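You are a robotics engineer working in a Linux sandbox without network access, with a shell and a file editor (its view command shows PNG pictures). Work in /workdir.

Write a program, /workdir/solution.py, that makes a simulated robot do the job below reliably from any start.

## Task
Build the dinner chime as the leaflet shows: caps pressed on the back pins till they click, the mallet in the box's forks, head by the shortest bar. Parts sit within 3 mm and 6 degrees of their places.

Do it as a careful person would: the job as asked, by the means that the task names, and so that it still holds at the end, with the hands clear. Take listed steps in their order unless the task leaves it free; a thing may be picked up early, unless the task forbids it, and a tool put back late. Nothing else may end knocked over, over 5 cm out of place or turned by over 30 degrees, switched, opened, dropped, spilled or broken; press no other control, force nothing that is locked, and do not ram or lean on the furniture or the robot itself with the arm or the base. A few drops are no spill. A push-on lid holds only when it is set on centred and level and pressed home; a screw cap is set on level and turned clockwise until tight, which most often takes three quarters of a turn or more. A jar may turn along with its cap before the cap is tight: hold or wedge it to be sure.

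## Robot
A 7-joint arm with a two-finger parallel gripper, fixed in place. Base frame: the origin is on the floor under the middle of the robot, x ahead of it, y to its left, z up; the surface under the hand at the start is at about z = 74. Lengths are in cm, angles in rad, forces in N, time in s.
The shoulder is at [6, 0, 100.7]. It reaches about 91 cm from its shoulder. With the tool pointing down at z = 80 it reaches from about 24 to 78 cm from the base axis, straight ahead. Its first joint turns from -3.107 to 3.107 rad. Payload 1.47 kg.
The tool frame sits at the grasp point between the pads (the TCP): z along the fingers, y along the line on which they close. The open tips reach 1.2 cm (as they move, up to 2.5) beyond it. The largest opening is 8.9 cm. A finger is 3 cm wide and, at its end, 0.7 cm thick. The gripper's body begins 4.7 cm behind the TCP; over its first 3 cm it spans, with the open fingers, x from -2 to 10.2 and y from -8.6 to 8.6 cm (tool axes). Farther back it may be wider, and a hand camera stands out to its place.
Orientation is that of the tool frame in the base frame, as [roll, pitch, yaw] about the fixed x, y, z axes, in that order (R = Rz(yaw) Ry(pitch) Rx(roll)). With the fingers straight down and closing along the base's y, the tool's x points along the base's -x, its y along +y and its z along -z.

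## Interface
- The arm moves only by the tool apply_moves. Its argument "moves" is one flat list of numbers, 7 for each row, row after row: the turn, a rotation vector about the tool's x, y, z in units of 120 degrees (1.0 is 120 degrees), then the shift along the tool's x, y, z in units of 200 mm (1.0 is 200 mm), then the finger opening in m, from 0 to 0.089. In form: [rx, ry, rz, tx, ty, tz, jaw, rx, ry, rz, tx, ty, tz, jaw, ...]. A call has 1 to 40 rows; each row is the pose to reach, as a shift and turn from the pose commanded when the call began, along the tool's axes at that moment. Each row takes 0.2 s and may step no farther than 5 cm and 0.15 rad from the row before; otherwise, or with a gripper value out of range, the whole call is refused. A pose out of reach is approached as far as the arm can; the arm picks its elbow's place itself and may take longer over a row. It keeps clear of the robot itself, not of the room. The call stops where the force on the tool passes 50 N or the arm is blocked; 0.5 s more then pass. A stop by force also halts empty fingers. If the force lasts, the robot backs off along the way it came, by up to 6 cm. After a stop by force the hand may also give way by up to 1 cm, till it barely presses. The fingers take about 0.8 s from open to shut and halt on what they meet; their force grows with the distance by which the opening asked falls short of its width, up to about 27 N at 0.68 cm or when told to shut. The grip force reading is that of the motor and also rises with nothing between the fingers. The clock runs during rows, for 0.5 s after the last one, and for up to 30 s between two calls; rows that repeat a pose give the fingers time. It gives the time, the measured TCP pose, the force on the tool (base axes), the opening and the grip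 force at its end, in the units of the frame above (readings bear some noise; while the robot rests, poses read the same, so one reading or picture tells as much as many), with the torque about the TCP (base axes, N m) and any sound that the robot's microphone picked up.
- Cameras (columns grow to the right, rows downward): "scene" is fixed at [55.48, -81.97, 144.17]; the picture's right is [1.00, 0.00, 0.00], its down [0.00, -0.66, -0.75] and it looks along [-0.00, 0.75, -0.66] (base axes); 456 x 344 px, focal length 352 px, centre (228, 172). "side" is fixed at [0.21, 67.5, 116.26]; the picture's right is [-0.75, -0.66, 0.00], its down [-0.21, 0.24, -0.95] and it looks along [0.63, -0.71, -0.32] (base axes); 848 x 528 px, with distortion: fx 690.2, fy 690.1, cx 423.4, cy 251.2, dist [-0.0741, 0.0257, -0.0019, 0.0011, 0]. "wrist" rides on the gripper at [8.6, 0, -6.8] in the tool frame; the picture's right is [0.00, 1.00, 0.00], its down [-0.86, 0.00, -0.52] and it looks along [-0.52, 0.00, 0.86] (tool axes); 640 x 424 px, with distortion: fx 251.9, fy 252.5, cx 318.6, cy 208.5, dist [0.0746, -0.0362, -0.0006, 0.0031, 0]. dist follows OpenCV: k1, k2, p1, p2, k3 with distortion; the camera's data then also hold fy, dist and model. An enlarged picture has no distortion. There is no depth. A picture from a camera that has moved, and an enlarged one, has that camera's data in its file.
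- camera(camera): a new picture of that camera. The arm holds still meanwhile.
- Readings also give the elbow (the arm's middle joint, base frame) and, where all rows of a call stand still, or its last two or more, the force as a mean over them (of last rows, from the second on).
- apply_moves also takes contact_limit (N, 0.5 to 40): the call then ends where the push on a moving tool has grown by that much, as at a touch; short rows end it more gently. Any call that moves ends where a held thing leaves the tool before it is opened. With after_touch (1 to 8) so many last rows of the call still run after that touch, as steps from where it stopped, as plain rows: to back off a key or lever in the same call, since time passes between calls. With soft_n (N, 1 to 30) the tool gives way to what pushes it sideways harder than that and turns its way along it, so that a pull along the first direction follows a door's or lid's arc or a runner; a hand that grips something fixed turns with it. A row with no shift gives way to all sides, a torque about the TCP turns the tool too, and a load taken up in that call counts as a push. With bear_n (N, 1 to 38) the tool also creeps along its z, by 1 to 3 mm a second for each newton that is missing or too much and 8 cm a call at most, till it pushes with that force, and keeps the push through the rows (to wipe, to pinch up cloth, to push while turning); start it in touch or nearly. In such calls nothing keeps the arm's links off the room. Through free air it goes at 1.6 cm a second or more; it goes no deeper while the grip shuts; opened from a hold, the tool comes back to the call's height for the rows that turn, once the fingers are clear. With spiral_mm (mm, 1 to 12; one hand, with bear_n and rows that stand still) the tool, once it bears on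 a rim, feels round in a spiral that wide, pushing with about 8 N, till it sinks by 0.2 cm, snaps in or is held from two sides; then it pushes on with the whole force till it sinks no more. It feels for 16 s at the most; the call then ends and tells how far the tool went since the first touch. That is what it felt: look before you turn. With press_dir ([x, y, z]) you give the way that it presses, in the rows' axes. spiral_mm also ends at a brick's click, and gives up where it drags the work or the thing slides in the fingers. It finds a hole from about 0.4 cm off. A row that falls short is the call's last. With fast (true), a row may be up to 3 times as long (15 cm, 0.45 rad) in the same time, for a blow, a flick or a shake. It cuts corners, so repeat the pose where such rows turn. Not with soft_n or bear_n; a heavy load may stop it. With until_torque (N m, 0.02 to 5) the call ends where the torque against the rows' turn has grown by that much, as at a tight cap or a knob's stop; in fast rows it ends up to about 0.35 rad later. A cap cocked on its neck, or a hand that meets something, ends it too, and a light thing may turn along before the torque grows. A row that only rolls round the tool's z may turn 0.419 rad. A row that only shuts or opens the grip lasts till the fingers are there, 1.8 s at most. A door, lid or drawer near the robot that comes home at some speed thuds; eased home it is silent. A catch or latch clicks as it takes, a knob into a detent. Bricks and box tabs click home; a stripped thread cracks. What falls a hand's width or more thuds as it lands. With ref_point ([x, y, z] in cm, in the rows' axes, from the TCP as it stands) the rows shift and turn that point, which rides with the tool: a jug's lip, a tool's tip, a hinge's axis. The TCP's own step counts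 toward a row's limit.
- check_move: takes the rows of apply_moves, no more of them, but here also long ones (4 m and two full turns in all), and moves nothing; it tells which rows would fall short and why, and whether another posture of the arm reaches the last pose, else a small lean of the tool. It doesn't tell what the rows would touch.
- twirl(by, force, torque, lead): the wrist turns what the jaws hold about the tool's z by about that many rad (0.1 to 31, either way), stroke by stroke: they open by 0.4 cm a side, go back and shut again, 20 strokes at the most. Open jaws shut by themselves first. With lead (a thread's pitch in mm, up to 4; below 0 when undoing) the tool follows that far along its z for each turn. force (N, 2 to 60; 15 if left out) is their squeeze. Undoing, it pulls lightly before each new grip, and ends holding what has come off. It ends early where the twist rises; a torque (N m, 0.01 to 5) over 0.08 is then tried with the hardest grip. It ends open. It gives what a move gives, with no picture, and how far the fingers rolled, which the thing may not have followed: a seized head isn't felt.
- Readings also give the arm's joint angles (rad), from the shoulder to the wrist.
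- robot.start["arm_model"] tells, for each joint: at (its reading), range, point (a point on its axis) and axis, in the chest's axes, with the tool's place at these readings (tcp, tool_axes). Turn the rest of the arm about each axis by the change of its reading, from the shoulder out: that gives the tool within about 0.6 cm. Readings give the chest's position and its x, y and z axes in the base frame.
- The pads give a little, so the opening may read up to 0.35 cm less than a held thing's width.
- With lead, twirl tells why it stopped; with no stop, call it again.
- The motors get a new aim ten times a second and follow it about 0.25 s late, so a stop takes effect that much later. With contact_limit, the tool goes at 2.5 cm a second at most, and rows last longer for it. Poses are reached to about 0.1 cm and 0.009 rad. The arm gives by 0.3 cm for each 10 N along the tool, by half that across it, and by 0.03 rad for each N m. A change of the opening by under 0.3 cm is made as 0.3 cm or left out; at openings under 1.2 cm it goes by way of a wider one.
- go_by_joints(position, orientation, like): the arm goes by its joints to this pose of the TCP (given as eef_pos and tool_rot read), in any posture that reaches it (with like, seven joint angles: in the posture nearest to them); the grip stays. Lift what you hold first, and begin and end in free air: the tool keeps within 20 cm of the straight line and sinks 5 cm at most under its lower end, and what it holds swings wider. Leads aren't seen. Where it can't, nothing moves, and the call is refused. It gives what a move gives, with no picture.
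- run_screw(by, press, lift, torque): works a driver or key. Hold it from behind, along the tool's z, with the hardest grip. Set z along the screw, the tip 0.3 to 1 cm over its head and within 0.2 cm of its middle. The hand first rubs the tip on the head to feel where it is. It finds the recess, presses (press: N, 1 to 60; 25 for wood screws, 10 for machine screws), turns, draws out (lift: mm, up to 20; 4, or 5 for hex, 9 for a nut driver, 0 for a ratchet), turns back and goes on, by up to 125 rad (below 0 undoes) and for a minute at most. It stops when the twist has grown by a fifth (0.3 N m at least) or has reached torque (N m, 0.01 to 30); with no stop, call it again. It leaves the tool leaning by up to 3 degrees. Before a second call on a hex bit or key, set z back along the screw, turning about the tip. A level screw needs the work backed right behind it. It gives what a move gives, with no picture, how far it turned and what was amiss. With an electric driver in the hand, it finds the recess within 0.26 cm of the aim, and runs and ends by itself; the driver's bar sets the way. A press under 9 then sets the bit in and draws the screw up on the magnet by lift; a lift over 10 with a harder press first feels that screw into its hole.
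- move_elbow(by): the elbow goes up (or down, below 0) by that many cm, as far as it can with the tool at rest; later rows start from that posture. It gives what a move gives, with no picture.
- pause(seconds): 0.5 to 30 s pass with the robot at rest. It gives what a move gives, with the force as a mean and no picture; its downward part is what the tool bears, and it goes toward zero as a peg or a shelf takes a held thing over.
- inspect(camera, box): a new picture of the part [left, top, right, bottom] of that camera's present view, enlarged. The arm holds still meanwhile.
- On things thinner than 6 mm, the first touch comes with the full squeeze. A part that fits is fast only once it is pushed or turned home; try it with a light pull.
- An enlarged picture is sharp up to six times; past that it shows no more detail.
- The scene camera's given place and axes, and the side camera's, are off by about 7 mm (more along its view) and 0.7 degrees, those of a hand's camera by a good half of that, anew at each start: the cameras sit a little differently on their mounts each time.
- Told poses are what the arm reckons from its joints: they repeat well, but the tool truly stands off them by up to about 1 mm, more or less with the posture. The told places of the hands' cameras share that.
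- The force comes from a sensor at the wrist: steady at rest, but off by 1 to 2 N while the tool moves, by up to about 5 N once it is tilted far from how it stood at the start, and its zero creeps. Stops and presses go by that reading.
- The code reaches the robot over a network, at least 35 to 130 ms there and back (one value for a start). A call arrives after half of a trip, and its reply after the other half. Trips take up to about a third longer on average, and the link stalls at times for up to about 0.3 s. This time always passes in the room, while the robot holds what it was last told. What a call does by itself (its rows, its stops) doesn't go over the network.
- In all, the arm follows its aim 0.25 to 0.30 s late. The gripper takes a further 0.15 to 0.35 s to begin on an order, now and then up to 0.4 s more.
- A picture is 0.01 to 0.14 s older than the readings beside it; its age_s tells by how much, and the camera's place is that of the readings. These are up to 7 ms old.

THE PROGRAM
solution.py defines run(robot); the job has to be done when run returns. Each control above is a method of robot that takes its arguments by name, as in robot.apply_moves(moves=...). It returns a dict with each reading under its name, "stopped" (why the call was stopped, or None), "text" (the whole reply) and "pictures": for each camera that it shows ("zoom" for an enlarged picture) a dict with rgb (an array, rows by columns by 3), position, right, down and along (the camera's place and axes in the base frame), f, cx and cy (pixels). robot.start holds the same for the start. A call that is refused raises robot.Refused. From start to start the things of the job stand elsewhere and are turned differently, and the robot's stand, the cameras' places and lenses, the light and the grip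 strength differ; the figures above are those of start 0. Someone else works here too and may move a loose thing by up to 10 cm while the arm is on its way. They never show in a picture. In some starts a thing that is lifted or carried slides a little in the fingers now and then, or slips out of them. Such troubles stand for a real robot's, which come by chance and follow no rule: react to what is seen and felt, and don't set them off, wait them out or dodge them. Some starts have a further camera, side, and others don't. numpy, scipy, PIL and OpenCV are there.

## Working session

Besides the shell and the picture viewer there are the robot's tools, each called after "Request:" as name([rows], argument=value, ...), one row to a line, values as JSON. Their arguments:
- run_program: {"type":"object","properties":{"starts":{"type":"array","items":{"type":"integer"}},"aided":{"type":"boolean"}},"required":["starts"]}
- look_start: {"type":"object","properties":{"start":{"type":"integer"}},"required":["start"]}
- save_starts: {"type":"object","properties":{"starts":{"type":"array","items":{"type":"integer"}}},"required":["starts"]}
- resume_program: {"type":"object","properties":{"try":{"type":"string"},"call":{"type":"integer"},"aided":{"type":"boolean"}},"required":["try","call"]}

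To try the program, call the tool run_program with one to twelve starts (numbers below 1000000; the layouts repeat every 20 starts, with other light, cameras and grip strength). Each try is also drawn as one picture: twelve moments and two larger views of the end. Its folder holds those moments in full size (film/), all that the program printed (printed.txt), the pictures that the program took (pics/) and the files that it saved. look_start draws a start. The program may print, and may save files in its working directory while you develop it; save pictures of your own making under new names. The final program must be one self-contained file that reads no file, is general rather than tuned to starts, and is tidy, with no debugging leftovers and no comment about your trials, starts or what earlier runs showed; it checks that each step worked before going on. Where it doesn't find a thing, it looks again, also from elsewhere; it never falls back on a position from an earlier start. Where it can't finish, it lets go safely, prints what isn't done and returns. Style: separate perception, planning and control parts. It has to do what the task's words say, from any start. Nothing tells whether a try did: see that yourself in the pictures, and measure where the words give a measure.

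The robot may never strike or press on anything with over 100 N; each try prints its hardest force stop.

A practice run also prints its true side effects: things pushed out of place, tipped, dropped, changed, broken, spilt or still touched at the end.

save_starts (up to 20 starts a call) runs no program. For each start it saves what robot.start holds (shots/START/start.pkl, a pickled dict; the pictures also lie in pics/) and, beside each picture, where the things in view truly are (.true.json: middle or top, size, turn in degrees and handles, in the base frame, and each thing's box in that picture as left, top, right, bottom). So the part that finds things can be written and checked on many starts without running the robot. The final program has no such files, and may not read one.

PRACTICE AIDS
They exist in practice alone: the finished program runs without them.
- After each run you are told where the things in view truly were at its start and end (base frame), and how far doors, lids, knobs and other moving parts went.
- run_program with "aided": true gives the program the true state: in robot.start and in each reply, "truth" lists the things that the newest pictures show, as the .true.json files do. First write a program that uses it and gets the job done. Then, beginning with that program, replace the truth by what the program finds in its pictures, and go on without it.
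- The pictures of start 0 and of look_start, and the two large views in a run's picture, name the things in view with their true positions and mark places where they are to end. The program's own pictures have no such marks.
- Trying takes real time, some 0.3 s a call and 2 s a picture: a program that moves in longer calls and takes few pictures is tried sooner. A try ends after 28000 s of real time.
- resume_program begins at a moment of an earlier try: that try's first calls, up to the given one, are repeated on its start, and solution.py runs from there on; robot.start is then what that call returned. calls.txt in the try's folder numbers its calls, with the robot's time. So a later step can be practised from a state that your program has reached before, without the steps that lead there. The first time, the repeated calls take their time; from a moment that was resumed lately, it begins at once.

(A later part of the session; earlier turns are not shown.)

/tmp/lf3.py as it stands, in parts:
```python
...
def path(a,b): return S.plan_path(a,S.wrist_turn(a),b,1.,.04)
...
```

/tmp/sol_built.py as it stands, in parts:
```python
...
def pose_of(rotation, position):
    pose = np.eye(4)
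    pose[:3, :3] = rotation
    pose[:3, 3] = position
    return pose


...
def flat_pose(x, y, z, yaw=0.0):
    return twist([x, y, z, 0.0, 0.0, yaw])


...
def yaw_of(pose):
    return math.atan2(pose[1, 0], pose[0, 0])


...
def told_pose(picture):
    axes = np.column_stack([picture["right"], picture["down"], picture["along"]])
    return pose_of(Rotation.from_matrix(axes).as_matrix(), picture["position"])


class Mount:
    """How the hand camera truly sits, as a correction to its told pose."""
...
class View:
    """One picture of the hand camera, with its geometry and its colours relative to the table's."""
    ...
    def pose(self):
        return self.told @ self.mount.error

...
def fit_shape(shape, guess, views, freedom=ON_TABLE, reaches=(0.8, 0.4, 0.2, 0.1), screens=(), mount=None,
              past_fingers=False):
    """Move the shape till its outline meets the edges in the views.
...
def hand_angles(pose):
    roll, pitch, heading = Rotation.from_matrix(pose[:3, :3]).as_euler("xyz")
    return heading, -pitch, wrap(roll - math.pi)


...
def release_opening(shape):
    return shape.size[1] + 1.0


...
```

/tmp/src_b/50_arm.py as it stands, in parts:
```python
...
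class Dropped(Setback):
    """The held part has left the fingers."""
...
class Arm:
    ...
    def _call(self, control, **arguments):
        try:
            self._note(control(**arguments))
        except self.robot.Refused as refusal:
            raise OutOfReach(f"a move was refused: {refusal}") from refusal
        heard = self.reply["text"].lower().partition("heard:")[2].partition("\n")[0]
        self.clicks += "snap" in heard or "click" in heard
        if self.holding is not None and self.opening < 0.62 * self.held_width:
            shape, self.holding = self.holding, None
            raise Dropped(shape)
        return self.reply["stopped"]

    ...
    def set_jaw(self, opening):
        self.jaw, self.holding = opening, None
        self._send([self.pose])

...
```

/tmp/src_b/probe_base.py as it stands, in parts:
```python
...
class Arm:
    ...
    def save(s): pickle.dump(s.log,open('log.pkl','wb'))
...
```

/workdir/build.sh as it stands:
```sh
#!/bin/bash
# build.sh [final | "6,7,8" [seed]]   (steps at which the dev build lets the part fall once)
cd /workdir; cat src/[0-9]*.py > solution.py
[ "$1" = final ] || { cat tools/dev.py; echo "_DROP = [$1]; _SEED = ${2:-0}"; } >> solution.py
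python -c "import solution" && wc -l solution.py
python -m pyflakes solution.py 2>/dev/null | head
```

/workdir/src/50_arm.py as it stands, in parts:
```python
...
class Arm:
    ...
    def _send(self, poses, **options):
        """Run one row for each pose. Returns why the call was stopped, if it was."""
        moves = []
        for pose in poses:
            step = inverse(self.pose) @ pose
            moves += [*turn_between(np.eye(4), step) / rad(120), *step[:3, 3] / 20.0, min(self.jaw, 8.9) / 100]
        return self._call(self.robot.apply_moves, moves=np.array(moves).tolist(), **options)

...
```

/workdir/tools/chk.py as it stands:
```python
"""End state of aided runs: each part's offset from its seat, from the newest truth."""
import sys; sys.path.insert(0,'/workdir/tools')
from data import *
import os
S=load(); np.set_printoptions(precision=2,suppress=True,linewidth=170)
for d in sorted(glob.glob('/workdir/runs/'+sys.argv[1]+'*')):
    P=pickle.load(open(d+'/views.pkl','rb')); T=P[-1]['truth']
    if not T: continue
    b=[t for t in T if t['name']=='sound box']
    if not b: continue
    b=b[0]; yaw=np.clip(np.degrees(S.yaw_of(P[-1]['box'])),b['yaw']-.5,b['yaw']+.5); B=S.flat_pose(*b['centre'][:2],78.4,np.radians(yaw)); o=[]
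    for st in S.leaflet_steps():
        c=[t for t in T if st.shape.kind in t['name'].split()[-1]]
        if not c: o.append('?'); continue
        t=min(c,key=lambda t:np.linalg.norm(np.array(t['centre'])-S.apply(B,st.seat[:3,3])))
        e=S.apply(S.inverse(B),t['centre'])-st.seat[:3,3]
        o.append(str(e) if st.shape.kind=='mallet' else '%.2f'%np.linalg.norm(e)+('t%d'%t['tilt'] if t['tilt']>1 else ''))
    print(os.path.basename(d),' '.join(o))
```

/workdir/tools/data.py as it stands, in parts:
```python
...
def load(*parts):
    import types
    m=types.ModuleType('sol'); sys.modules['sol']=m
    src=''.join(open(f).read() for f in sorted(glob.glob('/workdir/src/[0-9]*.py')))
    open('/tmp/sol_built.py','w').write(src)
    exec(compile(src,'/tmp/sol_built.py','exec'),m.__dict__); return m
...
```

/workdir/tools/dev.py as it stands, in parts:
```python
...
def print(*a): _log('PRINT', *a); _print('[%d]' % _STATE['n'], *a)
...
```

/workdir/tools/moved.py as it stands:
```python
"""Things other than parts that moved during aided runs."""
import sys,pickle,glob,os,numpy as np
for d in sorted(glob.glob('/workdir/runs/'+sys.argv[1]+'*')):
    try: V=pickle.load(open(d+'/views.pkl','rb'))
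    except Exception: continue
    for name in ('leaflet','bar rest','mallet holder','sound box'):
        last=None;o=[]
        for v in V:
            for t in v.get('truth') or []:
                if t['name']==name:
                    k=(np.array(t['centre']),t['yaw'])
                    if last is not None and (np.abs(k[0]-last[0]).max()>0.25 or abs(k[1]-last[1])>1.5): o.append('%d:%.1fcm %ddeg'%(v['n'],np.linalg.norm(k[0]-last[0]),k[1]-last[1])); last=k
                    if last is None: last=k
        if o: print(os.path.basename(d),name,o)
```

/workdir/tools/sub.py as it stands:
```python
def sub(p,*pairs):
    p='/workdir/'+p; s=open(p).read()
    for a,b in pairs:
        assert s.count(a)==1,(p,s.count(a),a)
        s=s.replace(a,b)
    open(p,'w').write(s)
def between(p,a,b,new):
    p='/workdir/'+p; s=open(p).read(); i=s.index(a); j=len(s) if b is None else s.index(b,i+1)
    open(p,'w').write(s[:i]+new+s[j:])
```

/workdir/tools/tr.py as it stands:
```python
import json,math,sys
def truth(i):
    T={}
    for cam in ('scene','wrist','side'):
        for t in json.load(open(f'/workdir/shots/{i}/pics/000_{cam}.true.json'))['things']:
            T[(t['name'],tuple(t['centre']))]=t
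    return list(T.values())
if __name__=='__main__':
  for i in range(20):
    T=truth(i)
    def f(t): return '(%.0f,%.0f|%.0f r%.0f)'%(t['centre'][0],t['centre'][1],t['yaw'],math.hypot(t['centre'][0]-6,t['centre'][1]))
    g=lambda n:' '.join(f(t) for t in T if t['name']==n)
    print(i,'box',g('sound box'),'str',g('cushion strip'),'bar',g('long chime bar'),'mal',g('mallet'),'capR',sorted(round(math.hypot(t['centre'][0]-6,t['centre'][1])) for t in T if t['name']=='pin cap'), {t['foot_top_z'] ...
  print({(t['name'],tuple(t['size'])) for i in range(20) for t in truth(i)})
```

Request:
run_program(starts=[202,170,171,172,173,174,175,176,177,178,179], aided=true)

```text
start 202: the program ran to its end; ended at 458 s after 286 calls; force stops 0; side effects: none; picture: runs/031_start202/film.png
truly, at the start (base frame, cm): sound box middle [52.3, -40.4, 77.5], turned -144.0 degrees; cushion strip middle [41.8, -71.9, 74.5], turned -135.0 degrees; cushion strip middle [33.3, -57.7, 74.5], turned -47.0 degrees; longest chime bar middle [71.2, -20.4, 75.7], turned -141.0 degrees; long chime bar middle [79.9, -13.3, 75.7], turned -141.0 degrees; short chime bar middle [66.9, -23.9, 75.7], turned -141.0 degrees; shortest chime bar middle [75.5, -16.8, 75.7], turned -141.0 degrees; mallet middle [27.6, -67.0, 76.5], turned -55.0 degrees; pin cap middle [24.1, -33.1, 74.8], turned -16.0 degrees; pin cap middle [28.7, -37.0, 74.8], turned -161.0 degrees; pin cap middle [34.5, -65.6, 74.8], turned 96.0 degrees; pin cap middle [42.1, -57.5, 74.8], turned 74.0 degrees; bar rest middle [73.4, -18.6, 74.7], turned -141.0 degrees
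truly, at the end (base frame, cm): sound box middle [52.3, -40.4, 77.5], turned -144.0 degrees; cushion strip middle [50.5, -38.0, 78.9], turned -139.0 degrees; cushion strip middle [55.8, -45.1, 78.9], turned 30.0 degrees; longest chime bar middle [59.9, -36.8, 79.7], turned -144.0 degrees; long chime bar middle [55.5, -40.0, 79.7], turned -144.0 degrees; short chime bar middle [50.9, -43.2, 79.7], turned -144.0 degrees; shortest chime bar middle [46.4, -46.5, 79.7], turned -144.0 degrees; mallet middle [45.9, -31.6, 80.3], turned -145.0 degrees; pin cap middle [48.4, -49.4, 81.0], turned -13.0 degrees; pin cap middle [53.3, -46.6, 81.0], turned -139.0 degrees; pin cap middle [63.0, -40.9, 81.0], turned 119.0 degrees; pin cap middle [58.2, -43.8, 81.0], turned 86.0 degrees; leaflet middle [69.1, -66.2, 87.3], turned -126.0 degrees; bar rest middle [73.4, -18.6, 74.7], turned -141.0 degrees; mallet holder middle [27.4, -66.8, 75.6], turned -55.0 degrees
[286] The dinner chime is built.
t 458 calls 286 done 11

start 170: the program ran to its end; ended at 408 s after 256 calls; force stops 0; side effects: none; picture: runs/031_start170/film.png
truly, at the start (base frame, cm): sound box middle [65.0, -4.6, 77.5], turned -89.0 degrees; cushion strip middle [65.9, -23.6, 74.5], turned 7.0 degrees; cushion strip middle [43.3, -17.1, 74.5], turned -94.0 degrees; longest chime bar middle [72.7, 23.5, 75.7], turned -60.0 degrees; long chime bar middle [67.2, 33.3, 75.7], turned -60.0 degrees; short chime bar middle [75.4, 18.6, 75.7], turned -60.0 degrees; shortest chime bar middle [69.9, 28.4, 75.7], turned -60.0 degrees; mallet middle [68.5, -45.7, 76.5], turned 4.0 degrees; pin cap middle [52.6, -43.4, 74.8], turned -155.0 degrees; pin cap middle [51.7, -39.8, 74.8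], turned -84.0 degrees; pin cap middle [55.7, -36.4, 74.8], turned -95.0 degrees; pin cap middle [69.6, -37.2, 74.8], turned 26.0 degrees; bar rest middle [71.3, 26.0, 74.7], turned -60.0 degrees
truly, at the end (base frame, cm): sound box middle [65.0, -4.5, 77.5], turned -89.0 degrees; cushion strip middle [62.1, -4.6, 78.9], turned 97.0 degrees; cushion strip middle [71.0, -4.4, 78.9], turned -94.0 degrees; longest chime bar middle [66.3, 3.9, 79.7], turned -89.0 degrees; long chime bar middle [66.5, -1.7, 79.7], turned -88.0 degrees; short chime bar middle [66.5, -7.3, 79.7], turned -88.0 degrees; shortest chime bar middle [66.8, -12.9, 79.7], turned -88.0 degrees; mallet middle [54.1, -4.9, 80.3], turned -89.0 degrees; pin cap middle [70.3, -12.8, 81.0], turned -132.0 degrees; pin cap middle [70.7, -7.2, 81.0], turned -50.0 degrees; pin cap middle [71.1, -1.6, 81.0], turned -55.0 degrees; pin cap middle [71.6, 4.0, 81.0], turned 63.0 degrees; leaflet middle [92.7, -15.1, 87.3], turned -93.0 degrees; bar rest middle [71.3, 26.0, 74.7], turned -60.0 degrees
[256] The dinner chime is built.
t 408 calls 256 done 11

start 171: the program ran to its end; ended at 638 s after 407 calls; force stops 0; side effects: none; picture: runs/031_start171/film.png
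truly, at the start (base frame, cm): sound box middle [59.9, -6.3, 77.5], turned -169.0 degrees; cushion strip middle [60.9, -25.3, 74.5], turned -5.0 degrees; cushion strip middle [70.0, -31.7, 74.5], turned -2.0 degrees; longest chime bar middle [52.9, 22.1, 75.7], turned -78.0 degrees; long chime bar middle [50.6, 33.0, 75.7], turned -78.0 degrees; short chime bar middle [54.1, 16.6, 75.7], turned -78.0 degrees; shortest chime bar middle [51.8, 27.6, 75.7], turned -78.0 degrees; mallet middle [50.6, -45.2, 76.5], turned 3.0 degrees; pin cap middle [43.7, -29.1, 74.8], turned 43.0 degrees; pin cap middle [55.4, -32.8, 74.8], turned -57.0 degrees; pin cap middle [58.2, -38.1, 74.8], turned -91.0 degrees; pin cap middle [76.0, -38.4, 74.8], turned -104.0 degrees; bar rest middle [52.3, 24.8, 74.7], turned -78.0 degrees
truly, at the end (base frame, cm): sound box middle [59.9, -6.3, 77.5], turned -169.0 degrees; cushion strip middle [60.9, -12.2, 78.9], turned 5.0 degrees; cushion strip middle [59.4, -3.5, 78.9], turned 16.0 degrees; longest chime bar middle [68.4, -6.3, 79.7], turned -169.0 degrees; long chime bar middle [62.9, -7.3, 79.7], turned -170.0 degrees; short chime bar middle [57.5, -8.4, 79.7], turned -169.0 degrees; shortest chime bar middle [51.9, -9.4, 79.7], turned -170.0 degrees; mallet middle [57.8, 4.4, 80.3], turned -169.0 degrees; pin cap middle [69.4, -11.4, 81.0], turned 129.0 degrees; pin cap middle [63.8, -11.9, 81.0], turned -32.0 degrees; pin cap middle [58.1, -12.4, 81.0], turned -114.0 degrees; pin cap middle [52.5, -12.9, 81.0], turned -140.0 degrees; leaflet middle [89.4, -5.1, 87.3], turned -92.0 degrees; bar rest middle [52.3, 24.8, 74.7], turned -78.0 degrees
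[100] short bar: a bar slipped out of the fingers
[140] shortest bar: a bar slipped out of the fingers
[195] cap of the longest bar: a cap slipped out of the fingers
[293] cap of the shortest bar: a cap slipped out of the fingers
[407] The dinner chime is built.
t 638 calls 407 done 11

start 172: the program ran to its end; ended at 401 s after 242 calls; force stops 0; side effects: none; picture: runs/031_start172/film.png
truly, at the start (base frame, cm): sound box middle [61.8, -11.2, 77.5], turned -106.0 degrees; cushion strip middle [61.1, -30.7, 74.5], turned 177.0 degrees; cushion strip middle [72.2, -53.7, 74.5], turned 179.0 degrees; longest chime bar middle [60.4, 20.3, 75.7], turned -121.0 degrees; long chime bar middle [66.1, 30.0, 75.7], turned -121.0 degrees; short chime bar middle [57.5, 15.5, 75.7], turned -121.0 degrees; shortest chime bar middle [63.2, 25.1, 75.7], turned -121.0 degrees; mallet middle [61.5, -45.5, 76.5], turned 4.0 degrees; pin cap middle [38.0, -32.4, 74.8], turned -111.0 degrees; pin cap middle [52.1, -37.1, 74.8], turned -173.0 degrees; pin cap middle [64.8, -38.4, 74.8], turned -65.0 degrees; pin cap middle [81.6, -28.5, 74.8], turned -58.0 degrees; bar rest middle [61.8, 22.7, 74.7], turned -121.0 degrees
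truly, at the end (base frame, cm): sound box middle [61.8, -11.2, 77.5], turned -106.0 degrees; cushion strip middle [67.5, -12.8, 78.9], turned -111.0 degrees; cushion strip middle [59.0, -10.3, 78.9], turned -100.0 degrees; longest chime bar middle [65.5, -3.5, 79.7], turned -106.0 degrees; long chime bar middle [63.9, -8.9, 79.7], turned -106.0 degrees; short chime bar middle [62.5, -14.2, 79.7], turned -105.0 degrees; shortest chime bar middle [61.0, -19.7, 79.7], turned -106.0 degrees; mallet middle [51.2, -8.3, 80.3], turned -106.0 degrees; pin cap middle [66.5, -15.4, 81.0], turned -81.0 degrees; pin cap middle [68.5, -10.1, 81.0], turned -136.0 degrees; pin cap middle [70.6, -4.9, 81.0], turned -37.0 degrees; pin cap middle [64.4, -20.6, 81.0], turned -34.0 degrees; bar rest middle [61.8, 22.7, 74.7], turned -121.0 degrees; leaflet middle [94.4, 0.3, 87.3], turned -92.0 degrees; mallet holder middle [61.2, -45.5, 75.6], turned 4.0 degrees
[242] The dinner chime is built.
t 400 calls 242 done 11

start 173: the program ran to its end; ended at 432 s after 275 calls; force stops 0; side effects: none; picture: runs/031_start173/film.png
truly, at the start (base frame, cm): sound box middle [68.0, -5.6, 77.5], turned -84.0 degrees; cushion strip middle [57.7, -26.6, 74.5], turned -6.0 degrees; cushion strip middle [59.0, -31.8, 74.5], turned 178.0 degrees; longest chime bar middle [61.2, 22.2, 75.7], turned -83.0 degrees; long chime bar middle [59.8, 33.3, 75.7], turned -83.0 degrees; short chime bar middle [61.8, 16.6, 75.7], turned -83.0 degrees; shortest chime bar middle [60.5, 27.7, 75.7], turned -83.0 degrees; mallet middle [59.8, -42.5, 76.5], turned -2.0 degrees; pin cap middle [42.5, -36.3, 74.8], turned -80.0 degrees; pin cap middle [53.5, -37.3, 74.8], turned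 -51.0 degrees; pin cap middle [77.8, -32.8, 74.8], turned -114.0 degrees; pin cap middle [85.6, -32.0, 74.8], turned 58.0 degrees; bar rest middle [60.8, 24.9, 74.7], turned -83.0 degrees
truly, at the end (base frame, cm): sound box middle [68.0, -5.6, 77.5], turned -84.0 degrees; cushion strip middle [65.1, -6.0, 78.9], turned 102.0 degrees; cushion strip middle [73.8, -5.0, 78.9], turned -90.0 degrees; longest chime bar middle [68.6, 2.9, 79.7], turned -84.0 degrees; long chime bar middle [69.2, -2.7, 79.7], turned -84.0 degrees; short chime bar middle [69.8, -8.3, 79.7], turned -84.0 degrees; shortest chime bar middle [70.3, -13.9, 79.7], turned -84.0 degrees; mallet middle [57.2, -6.8, 80.3], turned -84.0 degrees; pin cap middle [73.8, 3.4, 81.0], turned -33.0 degrees; pin cap middle [73.9, -2.2, 81.0], turned -8.0 degrees; pin cap middle [73.9, -7.8, 81.0], turned -100.0 degrees; pin cap middle [73.9, -13.5, 81.0], turned 38.0 degrees; leaflet middle [93.1, -0.6, 87.3], turned -91.0 degrees; bar rest middle [60.8, 24.9, 74.7], turned -83.0 degrees; mallet holder middle [59.5, -42.6, 75.6], turned -1.0 degrees
[275] The dinner chime is built.
t 432 calls 275 done 11

start 174: the program ran to its end; ended at 398 s after 243 calls; force stops 0; side effects: none; picture: runs/031_start174/film.png
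truly, at the start (base frame, cm): sound box middle [54.2, -46.0, 77.5], turned -136.0 degrees; cushion strip middle [37.2, -29.9, 74.5], turned -123.0 degrees; cushion strip middle [28.1, -53.1, 74.5], turned -17.0 degrees; longest chime bar middle [68.9, -22.0, 75.7], turned -124.0 degrees; long chime bar middle [75.1, -12.6, 75.7], turned -124.0 degrees; short chime bar middle [65.8, -26.6, 75.7], turned -124.0 degrees; shortest chime bar middle [72.0, -17.3, 75.7], turned -124.0 degrees; mallet middle [17.2, -70.3, 76.5], turned -30.0 degrees; pin cap middle [24.2, -61.5, 74.8], turned -124.0 degrees; pin cap middle [37.7, -62.8, 74.8], turned -163.0 degrees; pin cap middle [26.8, -65.0, 74.8], turned -105.0 degrees; pin cap middle [40.9, -71.7, 74.8], turned -103.0 degrees; mallet holder middle [16.9, -70.2, 75.6], turned -30.0 degrees
truly, at the end (base frame, cm): sound box middle [54.2, -46.0, 77.5], turned -135.0 degrees; cushion strip middle [58.4, -50.2, 78.9], turned 39.0 degrees; cushion strip middle [52.1, -44.0, 78.9], turned 50.0 degrees; longest chime bar middle [61.2, -41.2, 79.7], turned -135.0 degrees; long chime bar middle [57.3, -45.1, 79.7], turned -135.0 degrees; short chime bar middle [53.3, -49.1, 79.7], turned -135.0 degrees; shortest chime bar middle [49.3, -53.0, 79.7], turned -136.0 degrees; mallet middle [46.6, -38.3, 80.3], turned -135.0 degrees; pin cap middle [56.1, -52.0, 81.0], turned -95.0 degrees; pin cap middle [64.9, -44.9, 81.0], turned -135.0 degrees; pin cap middle [60.5, -48.5, 81.0], turned -76.0 degrees; pin cap middle [51.8, -55.5, 81.0], turned -89.0 degrees; leaflet middle [72.7, -67.7, 87.3], turned -141.0 degrees; bar rest middle [70.5, -19.6, 74.7], turned -124.0 degrees
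[243] The dinner chime is built.
t 398 calls 243 done 11

start 175: the program ran to its end; ended at 405 s after 262 calls; force stops 0; side effects: none; picture: runs/031_start175/film.png
truly, at the start (base frame, cm): sound box middle [60.7, -11.3, 77.5], turned -90.0 degrees; cushion strip middle [57.8, -29.2, 74.5], turned 1.0 degrees; cushion strip middle [41.7, -47.4, 74.5], turned -93.0 degrees; longest chime bar middle [60.9, 14.0, 75.7], turned -69.0 degrees; long chime bar middle [56.8, 24.4, 75.7], turned -69.0 degrees; short chime bar middle [62.9, 8.8, 75.7], turned -69.0 degrees; shortest chime bar middle [58.8, 19.2, 75.7], turned -69.0 degrees; mallet middle [66.1, -53.8, 76.5], turned 17.0 degrees; pin cap middle [53.9, -35.5, 74.8], turned 136.0 degrees; pin cap middle [58.3, -43.3, 74.8], turned -116.0 degrees; pin cap middle [68.3, -35.9, 74.8], turned 128.0 degrees; pin cap middle [60.4, -37.3, 74.8], turned -84.0 degrees; bar rest middle [59.8, 16.6, 74.7], turned -69.0 degrees
truly, at the end (base frame, cm): sound box middle [60.7, -11.2, 77.5], turned -90.0 degrees; cushion strip middle [66.6, -11.3, 78.9], turned 84.0 degrees; cushion strip middle [57.8, -11.2, 78.9], turned -85.0 degrees; longest chime bar middle [62.3, -2.8, 79.7], turned -91.0 degrees; long chime bar middle [62.3, -8.4, 79.7], turned -91.0 degrees; short chime bar middle [62.2, -14.0, 79.7], turned -90.0 degrees; shortest chime bar middle [62.1, -19.6, 79.7], turned -90.0 degrees; mallet middle [49.8, -11.3, 80.3], turned -90.0 degrees; pin cap middle [66.3, -14.1, 81.0], turned 159.0 degrees; pin cap middle [65.7, -19.7, 81.0], turned -97.0 degrees; pin cap middle [66.9, -8.5, 81.0], turned 153.0 degrees; pin cap middle [67.5, -2.9, 81.0], turned -58.0 degrees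; bar rest middle [59.8, 16.6, 74.7], turned -69.0 degrees; leaflet middle [91.8, 0.9, 87.3], turned -86.0 degrees
[66] longest bar: a bar slipped out of the fingers
[262] The dinner chime is built.
t 405 calls 262 done 11

start 176: the program ran to its end; ended at 379 s after 236 calls; force stops 0; side effects: none; picture: runs/031_start176/film.png
truly, at the start (base frame, cm): sound box middle [58.5, -5.1, 77.5], turned -88.0 degrees; cushion strip middle [59.0, -24.4, 74.5], turned -180.0 degrees; cushion strip middle [57.4, -28.8, 74.5], turned -5.0 degrees; longest chime bar middle [69.4, 24.3, 75.7], turned -71.0 degrees; long chime bar middle [65.7, 34.9, 75.7], turned -71.0 degrees; short chime bar middle [71.2, 19.1, 75.7], turned -71.0 degrees; shortest chime bar middle [67.5, 29.6, 75.7], turned -71.0 degrees; mallet middle [59.9, -45.9, 76.5], turned 10.0 degrees; pin cap middle [47.6, -39.1, 74.8], turned -71.0 degrees; pin cap middle [50.8, -34.4, 74.8], turned -11.0 degrees; pin cap middle [75.2, -31.8, 74.8], turned -90.0 degrees; pin cap middle [60.6, -40.2, 74.8], turned 24.0 degrees; bar rest middle [68.5, 27.0, 74.7], turned -71.0 degrees
truly, at the end (base frame, cm): sound box middle [58.5, -5.1, 77.5], turned -88.0 degrees; cushion strip middle [64.4, -4.9, 78.9], turned -94.0 degrees; cushion strip middle [55.6, -5.2, 78.9], turned 98.0 degrees; longest chime bar middle [59.7, 3.4, 79.7], turned -88.0 degrees; long chime bar middle [59.9, -2.2, 79.7], turned -88.0 degrees; short chime bar middle [60.2, -7.8, 79.7], turned -88.0 degrees; shortest chime bar middle [60.4, -13.4, 79.7], turned -88.0 degrees; mallet middle [47.6, -5.5, 80.3], turned -88.0 degrees; pin cap middle [64.9, 3.5, 81.0], turned -16.0 degrees; pin cap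 middle [64.2, -7.7, 81.0], turned 14.0 degrees; pin cap middle [63.9, -13.3, 81.0], turned -78.0 degrees; pin cap middle [64.6, -2.1, 81.0], turned 53.0 degrees; leaflet middle [90.5, -5.1, 87.3], turned -91.0 degrees; bar rest middle [68.5, 27.0, 74.7], turned -71.0 degrees
[236] The dinner chime is built.
t 379 calls 236 done 11

start 177: the program ran to its end; ended at 394 s after 242 calls; force stops 0; side effects: none; picture: runs/031_start177/film.png
truly, at the start (base frame, cm): sound box middle [65.9, -3.7, 77.5], turned 94.0 degrees; cushion strip middle [61.0, -21.2, 74.5], turned 3.0 degrees; cushion strip middle [65.6, -26.4, 74.5], turned 7.0 degrees; longest chime bar middle [47.3, 24.3, 75.7], turned -123.0 degrees; long chime bar middle [53.5, 33.7, 75.7], turned -123.0 degrees; short chime bar middle [44.3, 19.6, 75.7], turned -123.0 degrees; shortest chime bar middle [50.4, 29.0, 75.7], turned -123.0 degrees; mallet middle [60.7, -42.2, 76.5], turned -33.0 degrees; pin cap middle [52.3, -32.1, 74.8], turned 74.0 degrees; pin cap middle [68.0, -32.1, 74.8], turned -84.0 degrees; pin cap middle [64.5, -33.3, 74.8], turned -88.0 degrees; pin cap middle [78.0, -31.3, 74.8], turned 126.0 degrees; bar rest middle [48.9, 26.6, 74.7], turned -123.0 degrees
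truly, at the end (base frame, cm): sound box middle [65.9, -3.7, 77.5], turned 94.0 degrees; cushion strip middle [68.9, -3.5, 78.9], turned 100.0 degrees; cushion strip middle [60.1, -4.1, 78.9], turned 88.0 degrees; longest chime bar middle [65.0, -12.1, 79.7], turned 94.0 degrees; long chime bar middle [64.7, -6.6, 79.7], turned -86.0 degrees; short chime bar middle [64.3, -1.1, 79.7], turned -86.0 degrees; shortest chime bar middle [63.9, 4.5, 79.7], turned -86.0 degrees; mallet middle [76.8, -2.8, 80.3], turned 94.0 degrees; pin cap middle [60.1, -1.3, 81.0], turned 114.0 degrees; pin cap middle [59.8, -12.6, 81.0], turned -71.0 degrees; pin cap middle [60.0, -7.0, 81.0], turned -61.0 degrees; pin cap middle [60.2, 4.3, 81.0], turned -174.0 degrees; leaflet middle [93.7, -8.2, 87.3], turned -87.0 degrees; bar rest middle [48.9, 26.6, 74.7], turned -123.0 degrees; mallet holder middle [60.4, -42.0, 75.6], turned -33.0 degrees
[242] The dinner chime is built.
t 394 calls 242 done 11

start 178: the program ran to its end; ended at 376 s after 237 calls; force stops 0; side effects: none; picture: runs/031_start178/film.png
truly, at the start (base frame, cm): sound box middle [60.8, -4.6, 77.5], turned -90.0 degrees; cushion strip middle [59.3, -24.5, 74.5], turned -179.0 degrees; cushion strip middle [56.5, -29.2, 74.5], turned -1.0 degrees; longest chime bar middle [49.9, 22.6, 75.7], turned -97.0 degrees; long chime bar middle [51.2, 33.7, 75.7], turned -97.0 degrees; short chime bar middle [49.2, 17.1, 75.7], turned -97.0 degrees; shortest chime bar middle [50.5, 28.2, 75.7], turned -97.0 degrees; mallet middle [60.5, -43.4, 76.5], turned -16.0 degrees; pin cap middle [38.8, -25.7, 74.8], turned -7.0 degrees; pin cap middle [53.6, -33.0, 74.8], turned 175.0 degrees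; pin cap middle [72.3, -27.5, 74.8], turned -94.0 degrees; pin cap middle [80.0, -33.8, 74.8], turned -128.0 degrees; mallet holder middle [60.2, -43.4, 75.6], turned -16.0 degrees
truly, at the end (base frame, cm): sound box middle [60.9, -4.6, 77.5], turned -90.0 degrees; cushion strip middle [58.0, -4.6, 78.9], turned -84.0 degrees; cushion strip middle [66.8, -4.6, 78.9], turned 84.0 degrees; longest chime bar middle [62.4, 3.8, 79.7], turned -90.0 degrees; long chime bar middle [62.4, -1.8, 79.7], turned -90.0 degrees; short chime bar middle [62.4, -7.4, 79.7], turned -90.0 degrees; shortest chime bar middle [62.4, -13.0, 79.7], turned -90.0 degrees; mallet middle [49.9, -4.7, 80.3], turned -90.0 degrees; pin cap middle [66.5, -7.4, 81.0], turned 24.0 degrees; pin cap middle [67.1, -1.8, 81.0], turned -155.0 degrees; pin cap middle [67.6, 3.8, 81.0], turned -63.0 degrees; pin cap middle [65.9, -13.0, 81.0], turned -151.0 degrees; bar rest middle [50.2, 25.4, 74.7], turned -97.0 degrees; leaflet middle [91.4, -7.1, 87.3], turned -88.0 degrees
[237] The dinner chime is built.
t 376 calls 237 done 11

start 179: the program ran to its end; ended at 421 s after 250 calls; force stops 0; side effects: none; picture: runs/031_start179/film.png
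truly, at the start (base frame, cm): sound box middle [50.8, -42.8, 77.5], turned -137.0 degrees; cushion strip middle [36.7, -61.2, 74.5], turned 136.0 degrees; cushion strip middle [31.9, -63.2, 74.5], turned -42.0 degrees; longest chime bar middle [64.6, -19.3, 75.7], turned -159.0 degrees; long chime bar middle [75.1, -15.4, 75.7], turned -159.0 degrees; short chime bar middle [59.4, -21.3, 75.7], turned -159.0 degrees; shortest chime bar middle [69.9, -17.4, 75.7], turned -159.0 degrees; mallet middle [27.5, -75.2, 76.5], turned -40.0 degrees; pin cap middle [8.9, -58.2, 74.8], turned 170.0 degrees; pin cap middle [20.9, -63.3, 74.8], turned 71.0 degrees; pin cap middle [30.5, -69.4, 74.8], turned -100.0 degrees; pin cap middle [35.5, -73.7, 74.8], turned -155.0 degrees
truly, at the end (base frame, cm): sound box middle [50.8, -42.8, 77.5], turned -137.0 degrees; cushion strip middle [48.8, -40.7, 78.9], turned -131.0 degrees; cushion strip middle [54.8, -47.2, 78.9], turned 37.0 degrees; longest chime bar middle [58.0, -38.2, 79.7], turned -137.0 degrees; long chime bar middle [53.9, -42.0, 79.7], turned -137.0 degrees; short chime bar middle [49.9, -45.8, 79.7], turned -137.0 degrees; shortest chime bar middle [45.8, -49.7, 79.7], turned -137.0 degrees; mallet middle [43.4, -34.9, 80.3], turned -137.0 degrees; pin cap middle [57.1, -45.4, 81.0], turned -147.0 degrees; pin cap middle [61.6, -42.0, 81.0], turned 115.0 degrees; pin cap middle [52.6, -48.8, 81.0], turned -73.0 degrees; pin cap middle [48.2, -52.3, 81.0], turned -128.0 degrees; bar rest middle [67.3, -18.3, 74.7], turned -159.0 degrees; leaflet middle [71.8, -68.5, 87.3], turned -134.0 degrees
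[250] The dinner chime is built.
t 421 calls 250 done 11
```

```bash
cd /workdir && python tools/chk.py 031; python tools/moved.py 031; awk '$2>92 && $2<150' runs/030_start202/calls.txt | tr '\n' ';' | sed 's/apply_moves/m/g; s/camera/C/g'; echo; ls runs/030_start202/pics/*.png | sed 's/.*\///' | head -50 | tr '\n' ' '
```

```text
031_start170 0.10 0.03 0.04 0.08 0.08 0.09 0.11 0.06 0.05 0.04 [ 0.08  0.01 -0.02]
031_start171 0.13 0.08 0.09 0.05 0.13 0.07 0.03 0.04 0.10 0.10 [ 0.05  0.02 -0.02]
031_start172 0.02 0.12 0.01 0.09 0.10 0.00 0.06 0.06 0.01 0.08 [ 0.01 -0.07 -0.02]
031_start173 0.09 0.09 0.01 0.04 0.07 0.13 0.07 0.05 0.01 0.09 [ 0.03  0.05 -0.02]
031_start174 0.05 0.09 0.05 0.05 0.08 0.05 0.02 0.07 0.07 0.02 [-0.02  0.1  -0.02]
031_start175 0.09 0.02 0.08 0.09 0.01 0.08 0.09 0.09 0.09 0.11 [ 0.1   0.02 -0.02]
031_start176 0.01 0.01 0.05 0.05 0.12 0.12 0.06 0.01 0.03 0.03 [-0.    0.01 -0.02]
031_start177 0.10 0.09 0.09 0.09 0.13 0.12 0.04 0.10 0.03 0.02 [ 0.08 -0.02 -0.02]
031_start178 0.05 0.03 0.06 0.02 0.02 0.06 0.05 0.05 0.07 0.15 [-0.01 -0.08 -0.02]
031_start179 0.11 0.02 0.08 0.04 0.11 0.10 0.07 0.02 0.04 0.05 [-0.05  0.1  -0.02]
031_start202 0.11 0.10 0.13 0.06 0.05 0.05 0.08 0.02 0.03 0.07 [ 0.02  0.04 -0.02]
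50 93.5 s m;51 93.6 s C;52 98.0 s m;53 98.1 s C;54 100.1 s m;55 100.2 s C;56 102.3 s m;57 102.3 s C;58 108.8 s m;59 110.6 s m;60 110.7 s C;61 114.6 s m;62 114.7 s C;63 116.6 s m;64 119.6 s m;65 121.1 s m;66 122.7 s m;67 124.0 s m;68 128.1 s m;69 128.2 s C;70 130.2 s m;71 130.2 s C;72 131.6 s m;73 135.1 s m;74 136.1 s m;75 139.6 s m;76 139.7 s C;77 141.5 s m;78 141.6 s C;79 143.5 s m;80 143.5 s C;81 145.4 s m;82 145.5 s C;83 148.8 s m;84 148.9 s C;
000_scene.png 000_side.png 000_wrist.png 004_wrist.png 006_wrist.png 009_wrist.png 011_wrist.png 014_wrist.png 016_wrist.png 019_wrist.png 021_wrist.png 027_wrist.png 029_wrist.png 039_wrist.png 041_wrist.png 047_wrist.png 050_wrist.png 058_wrist.png 060_wrist.png 063_wrist.png 065_wrist.png 068_wrist.png 070_wrist.png 072_wrist.png 076_wrist.png 079_wrist.png 088_wrist.png 090_wrist.png 096_wrist.png 098_wrist.png 101_wrist.png 103_wrist.png 105_wrist.png 107_wrist.png 110_wrist.png 112_wrist.png 115_wrist.png 123_wrist.png 125_wrist.png 131_wrist.png 133_wrist.png 135_wrist.png 143_wrist.png 146_wrist.png 151_wrist.png 154_wrist.png 156_wrist.png 164_wrist.png 166_wrist.png 172_wrist.png 
```

```bash
cd /workdir && python - <<'EOF'
from PIL import Image, ImageDraw
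import glob
C=[int(l.split()[0]) for l in open('runs/030_start202/calls.txt') if 'camera' in l or 'inspect' in l]
F=sorted(f for f in glob.glob('runs/030_start202/pics/*.png') if '/000_' not in f)
pick=[(c,f) for c,f in zip(C,F) if 58<=c<=90]
print([c for c,f in pick])
W=Image.new('RGB',(480*3,318*3))
for i,(c,f) in enumerate(pick[:9]):
    im=Image.open(f).convert('RGB').resize((480,318)); ImageDraw.Draw(im).text((4,4),str(c),fill=(255,0,255)); W.paste(im,((i%3)*480,(i//3)*318))
W.save('viz/a.png')
EOF
```

```text
[60, 62, 69, 71, 76, 78, 80, 82, 84, 86, 88, 90]
```

View /workdir/viz/a.png

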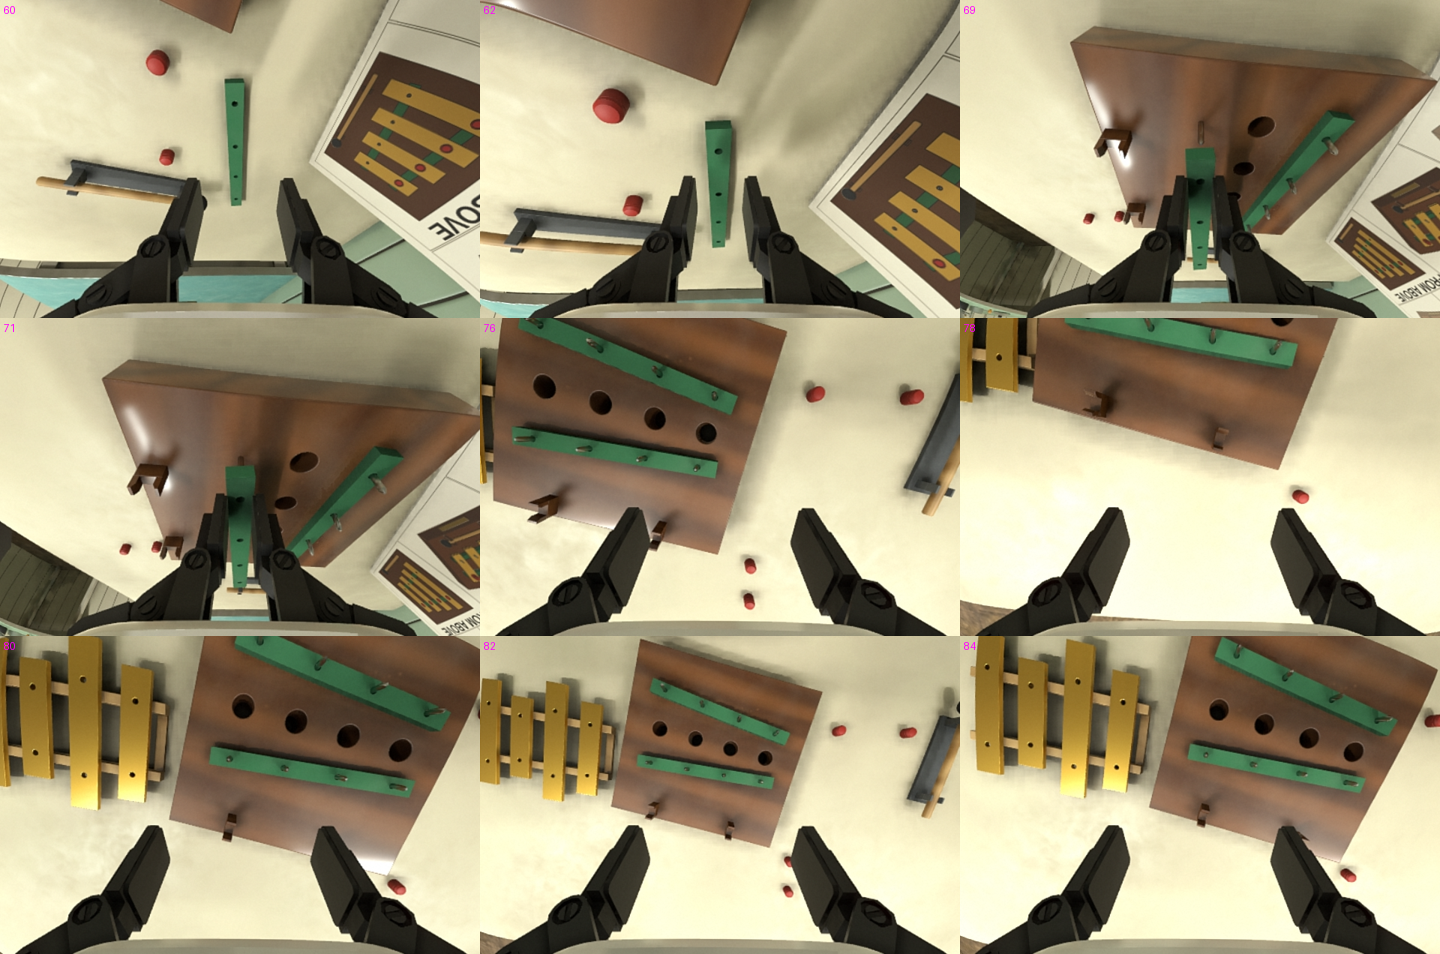

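```bash
cd /workdir && cat > /tmp/bx.py <<'EOF'
import sys; sys.path.insert(0,'/workdir/tools')
from data import *
import json,cv2
S=load(); np.set_printoptions(precision=2,suppress=True)
run=sys.argv[1]; lo,hi=int(sys.argv[2]),int(sys.argv[3]); B=S.flat_pose(float(sys.argv[4]),float(sys.argv[5]),78.4,np.radians(float(sys.argv[6])))
C=[int(l.split()[0]) for l in open(f'/workdir/runs/{run}/calls.txt') if 'camera' in l or 'inspect' in l]
F=sorted(f for f in glob.glob(f'/workdir/runs/{run}/pics/*.png') if '/000_' not in f)
cam=S.pose_of(np.column_stack([[0,1,0],[-.86,0,-.52],[-.52,0,.86]]),S.CAMERA_AT)
for c,f in zip(C,F):
    if lo<=c<=hi and 'wrist' in f:
        p=json.load(open(f[:-4]+'.json')); p['rgb']=cv2.imread(f)[:,:,::-1]
        tool=S.told_pose(p)@np.linalg.inv(cam); v=S.View(p,tool,5.,S.Mount())
        fit=S.fit_shape(S.BOX,B,[v],(2,2,.05,.002,.002,.1),(2.,1.2,.6,.3,.15))
        print(c,'tool',tool[:3,3],np.degrees(S.hand_angles(tool)),'box',fit.pose[:2,3],'%.1f'%np.degrees(S.yaw_of(fit.pose)),'sup %.2f seen %.2f'%(fit.support,fit.seen))
EOF
python /tmp/bx.py 030_start202 30 100 52.3 -40.4 -144; python tools/story.py 031_start202 36 100 | cut -c1-260
```

```text
30 tool [ 57.55 -44.07  86.96] [29.89  0.03  0.12] box [ 52.3  -40.43] -143.8 sup 0.58 seen 0.63
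32 tool [ 57.46 -44.04  84.44] [29.88 -1.99 -0.11] box [ 52.28 -40.42] -143.6 sup 0.50 seen 0.52
37 tool [ 57.39 -43.97  86.99] [29.97 -2.34 -0.13] box [ 52.26 -40.43] -143.8 sup 0.60 seen 0.60
39 tool [ 49.09 -67.07  87.05] [-44.65  36.     0.4 ] box [ 52.3 -40.4] -144.0 sup 0.00 seen 0.00
45 tool [ 31.2  -71.11  87.4 ] [-64.    25.99   0.33] box [ 52.3 -40.4] -144.0 sup 0.00 seen 0.00
47 tool [ 34.45 -57.2   87.36] [-63.48  25.82  -0.22] box [ 52.   -40.95] -146.0 sup 0.58 seen 0.28
49 tool [ 47.35 -63.13  87.41] [-63.83  25.86  -0.03] box [ 52.3 -40.4] -144.0 sup 0.00 seen 0.00
51 tool [ 47.05 -35.77  98.74] [-41.07  22.42   0.21] box [ 52.12 -40.44] -144.2 sup 0.93 seen 0.92
53 tool [ 46.62 -62.36  87.47] [-64.09  25.71  -0.09] box [ 52.3 -40.4] -144.0 sup 0.00 seen 0.00
55 tool [ 33.75 -56.53  87.5 ] [-63.54  26.26  -0.23] box [ 52.01 -40.95] -146.0 sup 0.55 seen 0.28
57 tool [ 30.46 -70.31  87.41] [-64.2   26.14   0.27] box [ 52.3 -40.4] -144.0 sup 0.00 seen 0.00
60 tool [ 44.82 -64.22  87.02] [ 57.19 -13.42  -4.37] box [ 52.24 -40.35] -144.0 sup 1.00 seen 0.03
62 tool [ 44.99 -64.09  80.3 ] [ 57.28 -13.8   -4.04] box [ 52.32 -40.19] -144.2 sup 1.00 seen 0.06
69 tool [ 56.46 -32.57  87.  ] [ 41.49 -14.94  -0.02] box [ 52.18 -40.39] -144.6 sup 0.62 seen 0.76
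71 tool [ 56.75 -32.35  85.32] [ 41.46 -13.75   0.08] box [ 52.18 -40.41] -144.6 sup 0.67 seen 0.65
76 tool [ 41.84 -42.42  89.84] [-40.77  18.1    0.09] box [ 53.18 -39.14] -146.0 sup 0.90 seen 0.76
78 tool [ 39.55 -28.58  89.87] [-40.72  18.09   0.04] box [ 53.37 -39.12] -146.0 sup 0.82 seen 0.34
80 tool [ 53.63 -28.86  89.73] [-40.66  17.69  -0.05] box [ 53.09 -39.14] -145.9 sup 0.93 seen 0.69
82 tool [ 47.18 -35.86  98.72] [-41.04  21.96   0.27] box [ 53.05 -39.15] -145.8 sup 0.89 seen 0.91
84 tool [ 54.49 -27.41  92.8 ] [-39.    17.76  -0.16] box [ 53.11 -39.11] -146.0 sup 0.91 seen 0.79
86 tool [ 40.25 -27.48  92.85] [-38.89  18.04   0.09] box [ 53.36 -39.09] -146.1 sup 0.83 seen 0.39
88 tool [ 43.14 -41.51  92.74] [-39.02  17.87   0.11] box [ 53.14 -39.15] -146.0 sup 0.90 seen 0.81
90 tool [ 71.25 -20.17  86.97] [-50.75  -0.2    0.07] box [ 52.08 -40.07] -146.3 sup 0.90 seen 0.12
92 tool [ 71.18 -20.34  80.17] [-50.76   0.24  -0.2 ] box [ 52.31 -40.41] -145.4 sup 1.00 seen 0.04
99 tool [ 60.97 -35.58  86.96] [-55.74  -0.1    0.25] box [ 53.13 -39.1 ] -146.6 sup 0.60 seen 0.59

36 fit(32.83 -49.53 74.56 t0 s1.00) T[32.9 -49.6 74.5] t0 y-46.0 P(c0.0 l0 t15) take36 seat44 T! confirm53 
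54 ===== front cushion strip table_z 73.98 nudge54 T! ex 
74 fit(40.84 -71.10 74.55 t0 s0.91) T[40.9 -71.2 74.5] t0 y-122.0 P(c5.0 l30 t-61) take74 seat82 T! confirm91 
92 ===== longest bar table_z 73.98 P(c0.2 l-0 t-34) take92 seat100
```

```bash
cd /workdir && cat > solution.py <<'EOF'
def run(robot):
    s = robot.start
    print(s["text"][:900])
    r = robot.camera(camera="wrist")
    print([(t['name'], t['centre'], t['yaw'], t['tilt']) for t in r['truth'] if t['name'] in ('sound box', 'cushion strip')])
EOF
```

```text
(no output)
```

Request:
resume_program(try="030_start202", call=73, aided=true)

```text
start 202: the program ran to its end; ended at 135 s after 1 calls; force stops 0; side effects: chime box is still touched; chime strip is still touched; picture: runs/032_start202/film.png
truly, at the start (base frame, cm): sound box middle [52.3, -40.4, 77.5], turned -144.0 degrees; cushion strip middle [41.8, -71.9, 74.5], turned -135.0 degrees; cushion strip middle [33.3, -57.7, 74.5], turned -47.0 degrees; longest chime bar middle [71.2, -20.4, 75.7], turned -141.0 degrees; long chime bar middle [79.9, -13.3, 75.7], turned -141.0 degrees; short chime bar middle [66.9, -23.9, 75.7], turned -141.0 degrees; shortest chime bar middle [75.5, -16.8, 75.7], turned -141.0 degrees; mallet middle [27.6, -67.0, 76.5], turned -55.0 degrees; pin cap middle [24.1, -33.1, 74.8], turned -16.0 degrees; pin cap middle [28.7, -37.0, 74.8], turned -161.0 degrees; pin cap middle [34.5, -65.6, 74.8], turned 96.0 degrees; pin cap middle [42.1, -57.5, 74.8], turned 74.0 degrees; bar rest middle [73.4, -18.6, 74.7], turned -141.0 degrees
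truly, at the end (base frame, cm): sound box middle [52.3, -40.3, 77.5], turned -144.0 degrees; cushion strip middle [50.6, -38.0, 80.0], turned -139.0 degrees; cushion strip middle [55.8, -45.1, 78.9], turned 30.0 degrees; longest chime bar middle [71.2, -20.4, 75.7], turned -141.0 degrees; long chime bar middle [79.9, -13.3, 75.7], turned -141.0 degrees; short chime bar middle [66.9, -23.9, 75.7], turned -141.0 degrees; shortest chime bar middle [75.5, -16.8, 75.7], turned -141.0 degrees; mallet middle [27.6, -67.0, 76.5], turned -55.0 degrees; pin cap middle [24.1, -33.1, 74.8], turned -16.0 degrees; pin cap middle [28.7, -37.0, 74.8], turned -161.0 degrees; pin cap middle [34.5, -65.6, 74.8], turned 96.0 degrees; pin cap middle [42.1, -57.5, 74.8], turned 74.0 degrees; bar rest middle [73.4, -18.6, 74.7], turned -141.0 degrees; leaflet middle [69.1, -66.2, 87.3], turned -126.0 degrees
time_s: 135.1
eef_pos: [56.62, -32.43, 82.62]
tool_rot: [-3.135, 0.242, 0.73]
wrist_force: [-0.9, 0.2, -1.5]
ft_torque: [0.05, 0.02, 0.11]
opening: 0.95
grasp_force: 28.1
joint angles: [-1.051, 0.829, 0.792, 1.475, -0.817, 1.272, -0.791]
elbow: [21.21, -19.1, 117.8]
joints allow a turn about the tool's z of: [4.712, -2.443]
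chest position: [-0.01, 0.0, 100.7]
chest axes: [[1.0, 0.0, 0.0], [0.0, 1.0, 0.0], [0.0, 0.0, 1.0]]
stopped in row 14: the force on the tool changed by as much as was asked; the commanded pose now lies on the row's line, as far along as the tool got
[('sound box', [52.3, -40.3, 77.5], -144.0, 0), ('cushion strip', [50.6, -38.0, 80.0], -139.0, 7), ('cushion strip', [55.8, -45.1, 78.9], 30.0, 0)]
```

```bash
cd /workdir && python - <<'EOF'
import sys; sys.path.insert(0,'/workdir/tools')
from sub import *
sub('src/50_arm.py',('''            shape, self.holding = self.holding, None
            raise Dropped(shape)
''','''            shape = self.holding
            self.set_jaw(release_opening(shape))    # the fingers may have shut on a pin
            raise Dropped(shape)
'''))
EOF
./build.sh
```

```text
2324 solution.py
```

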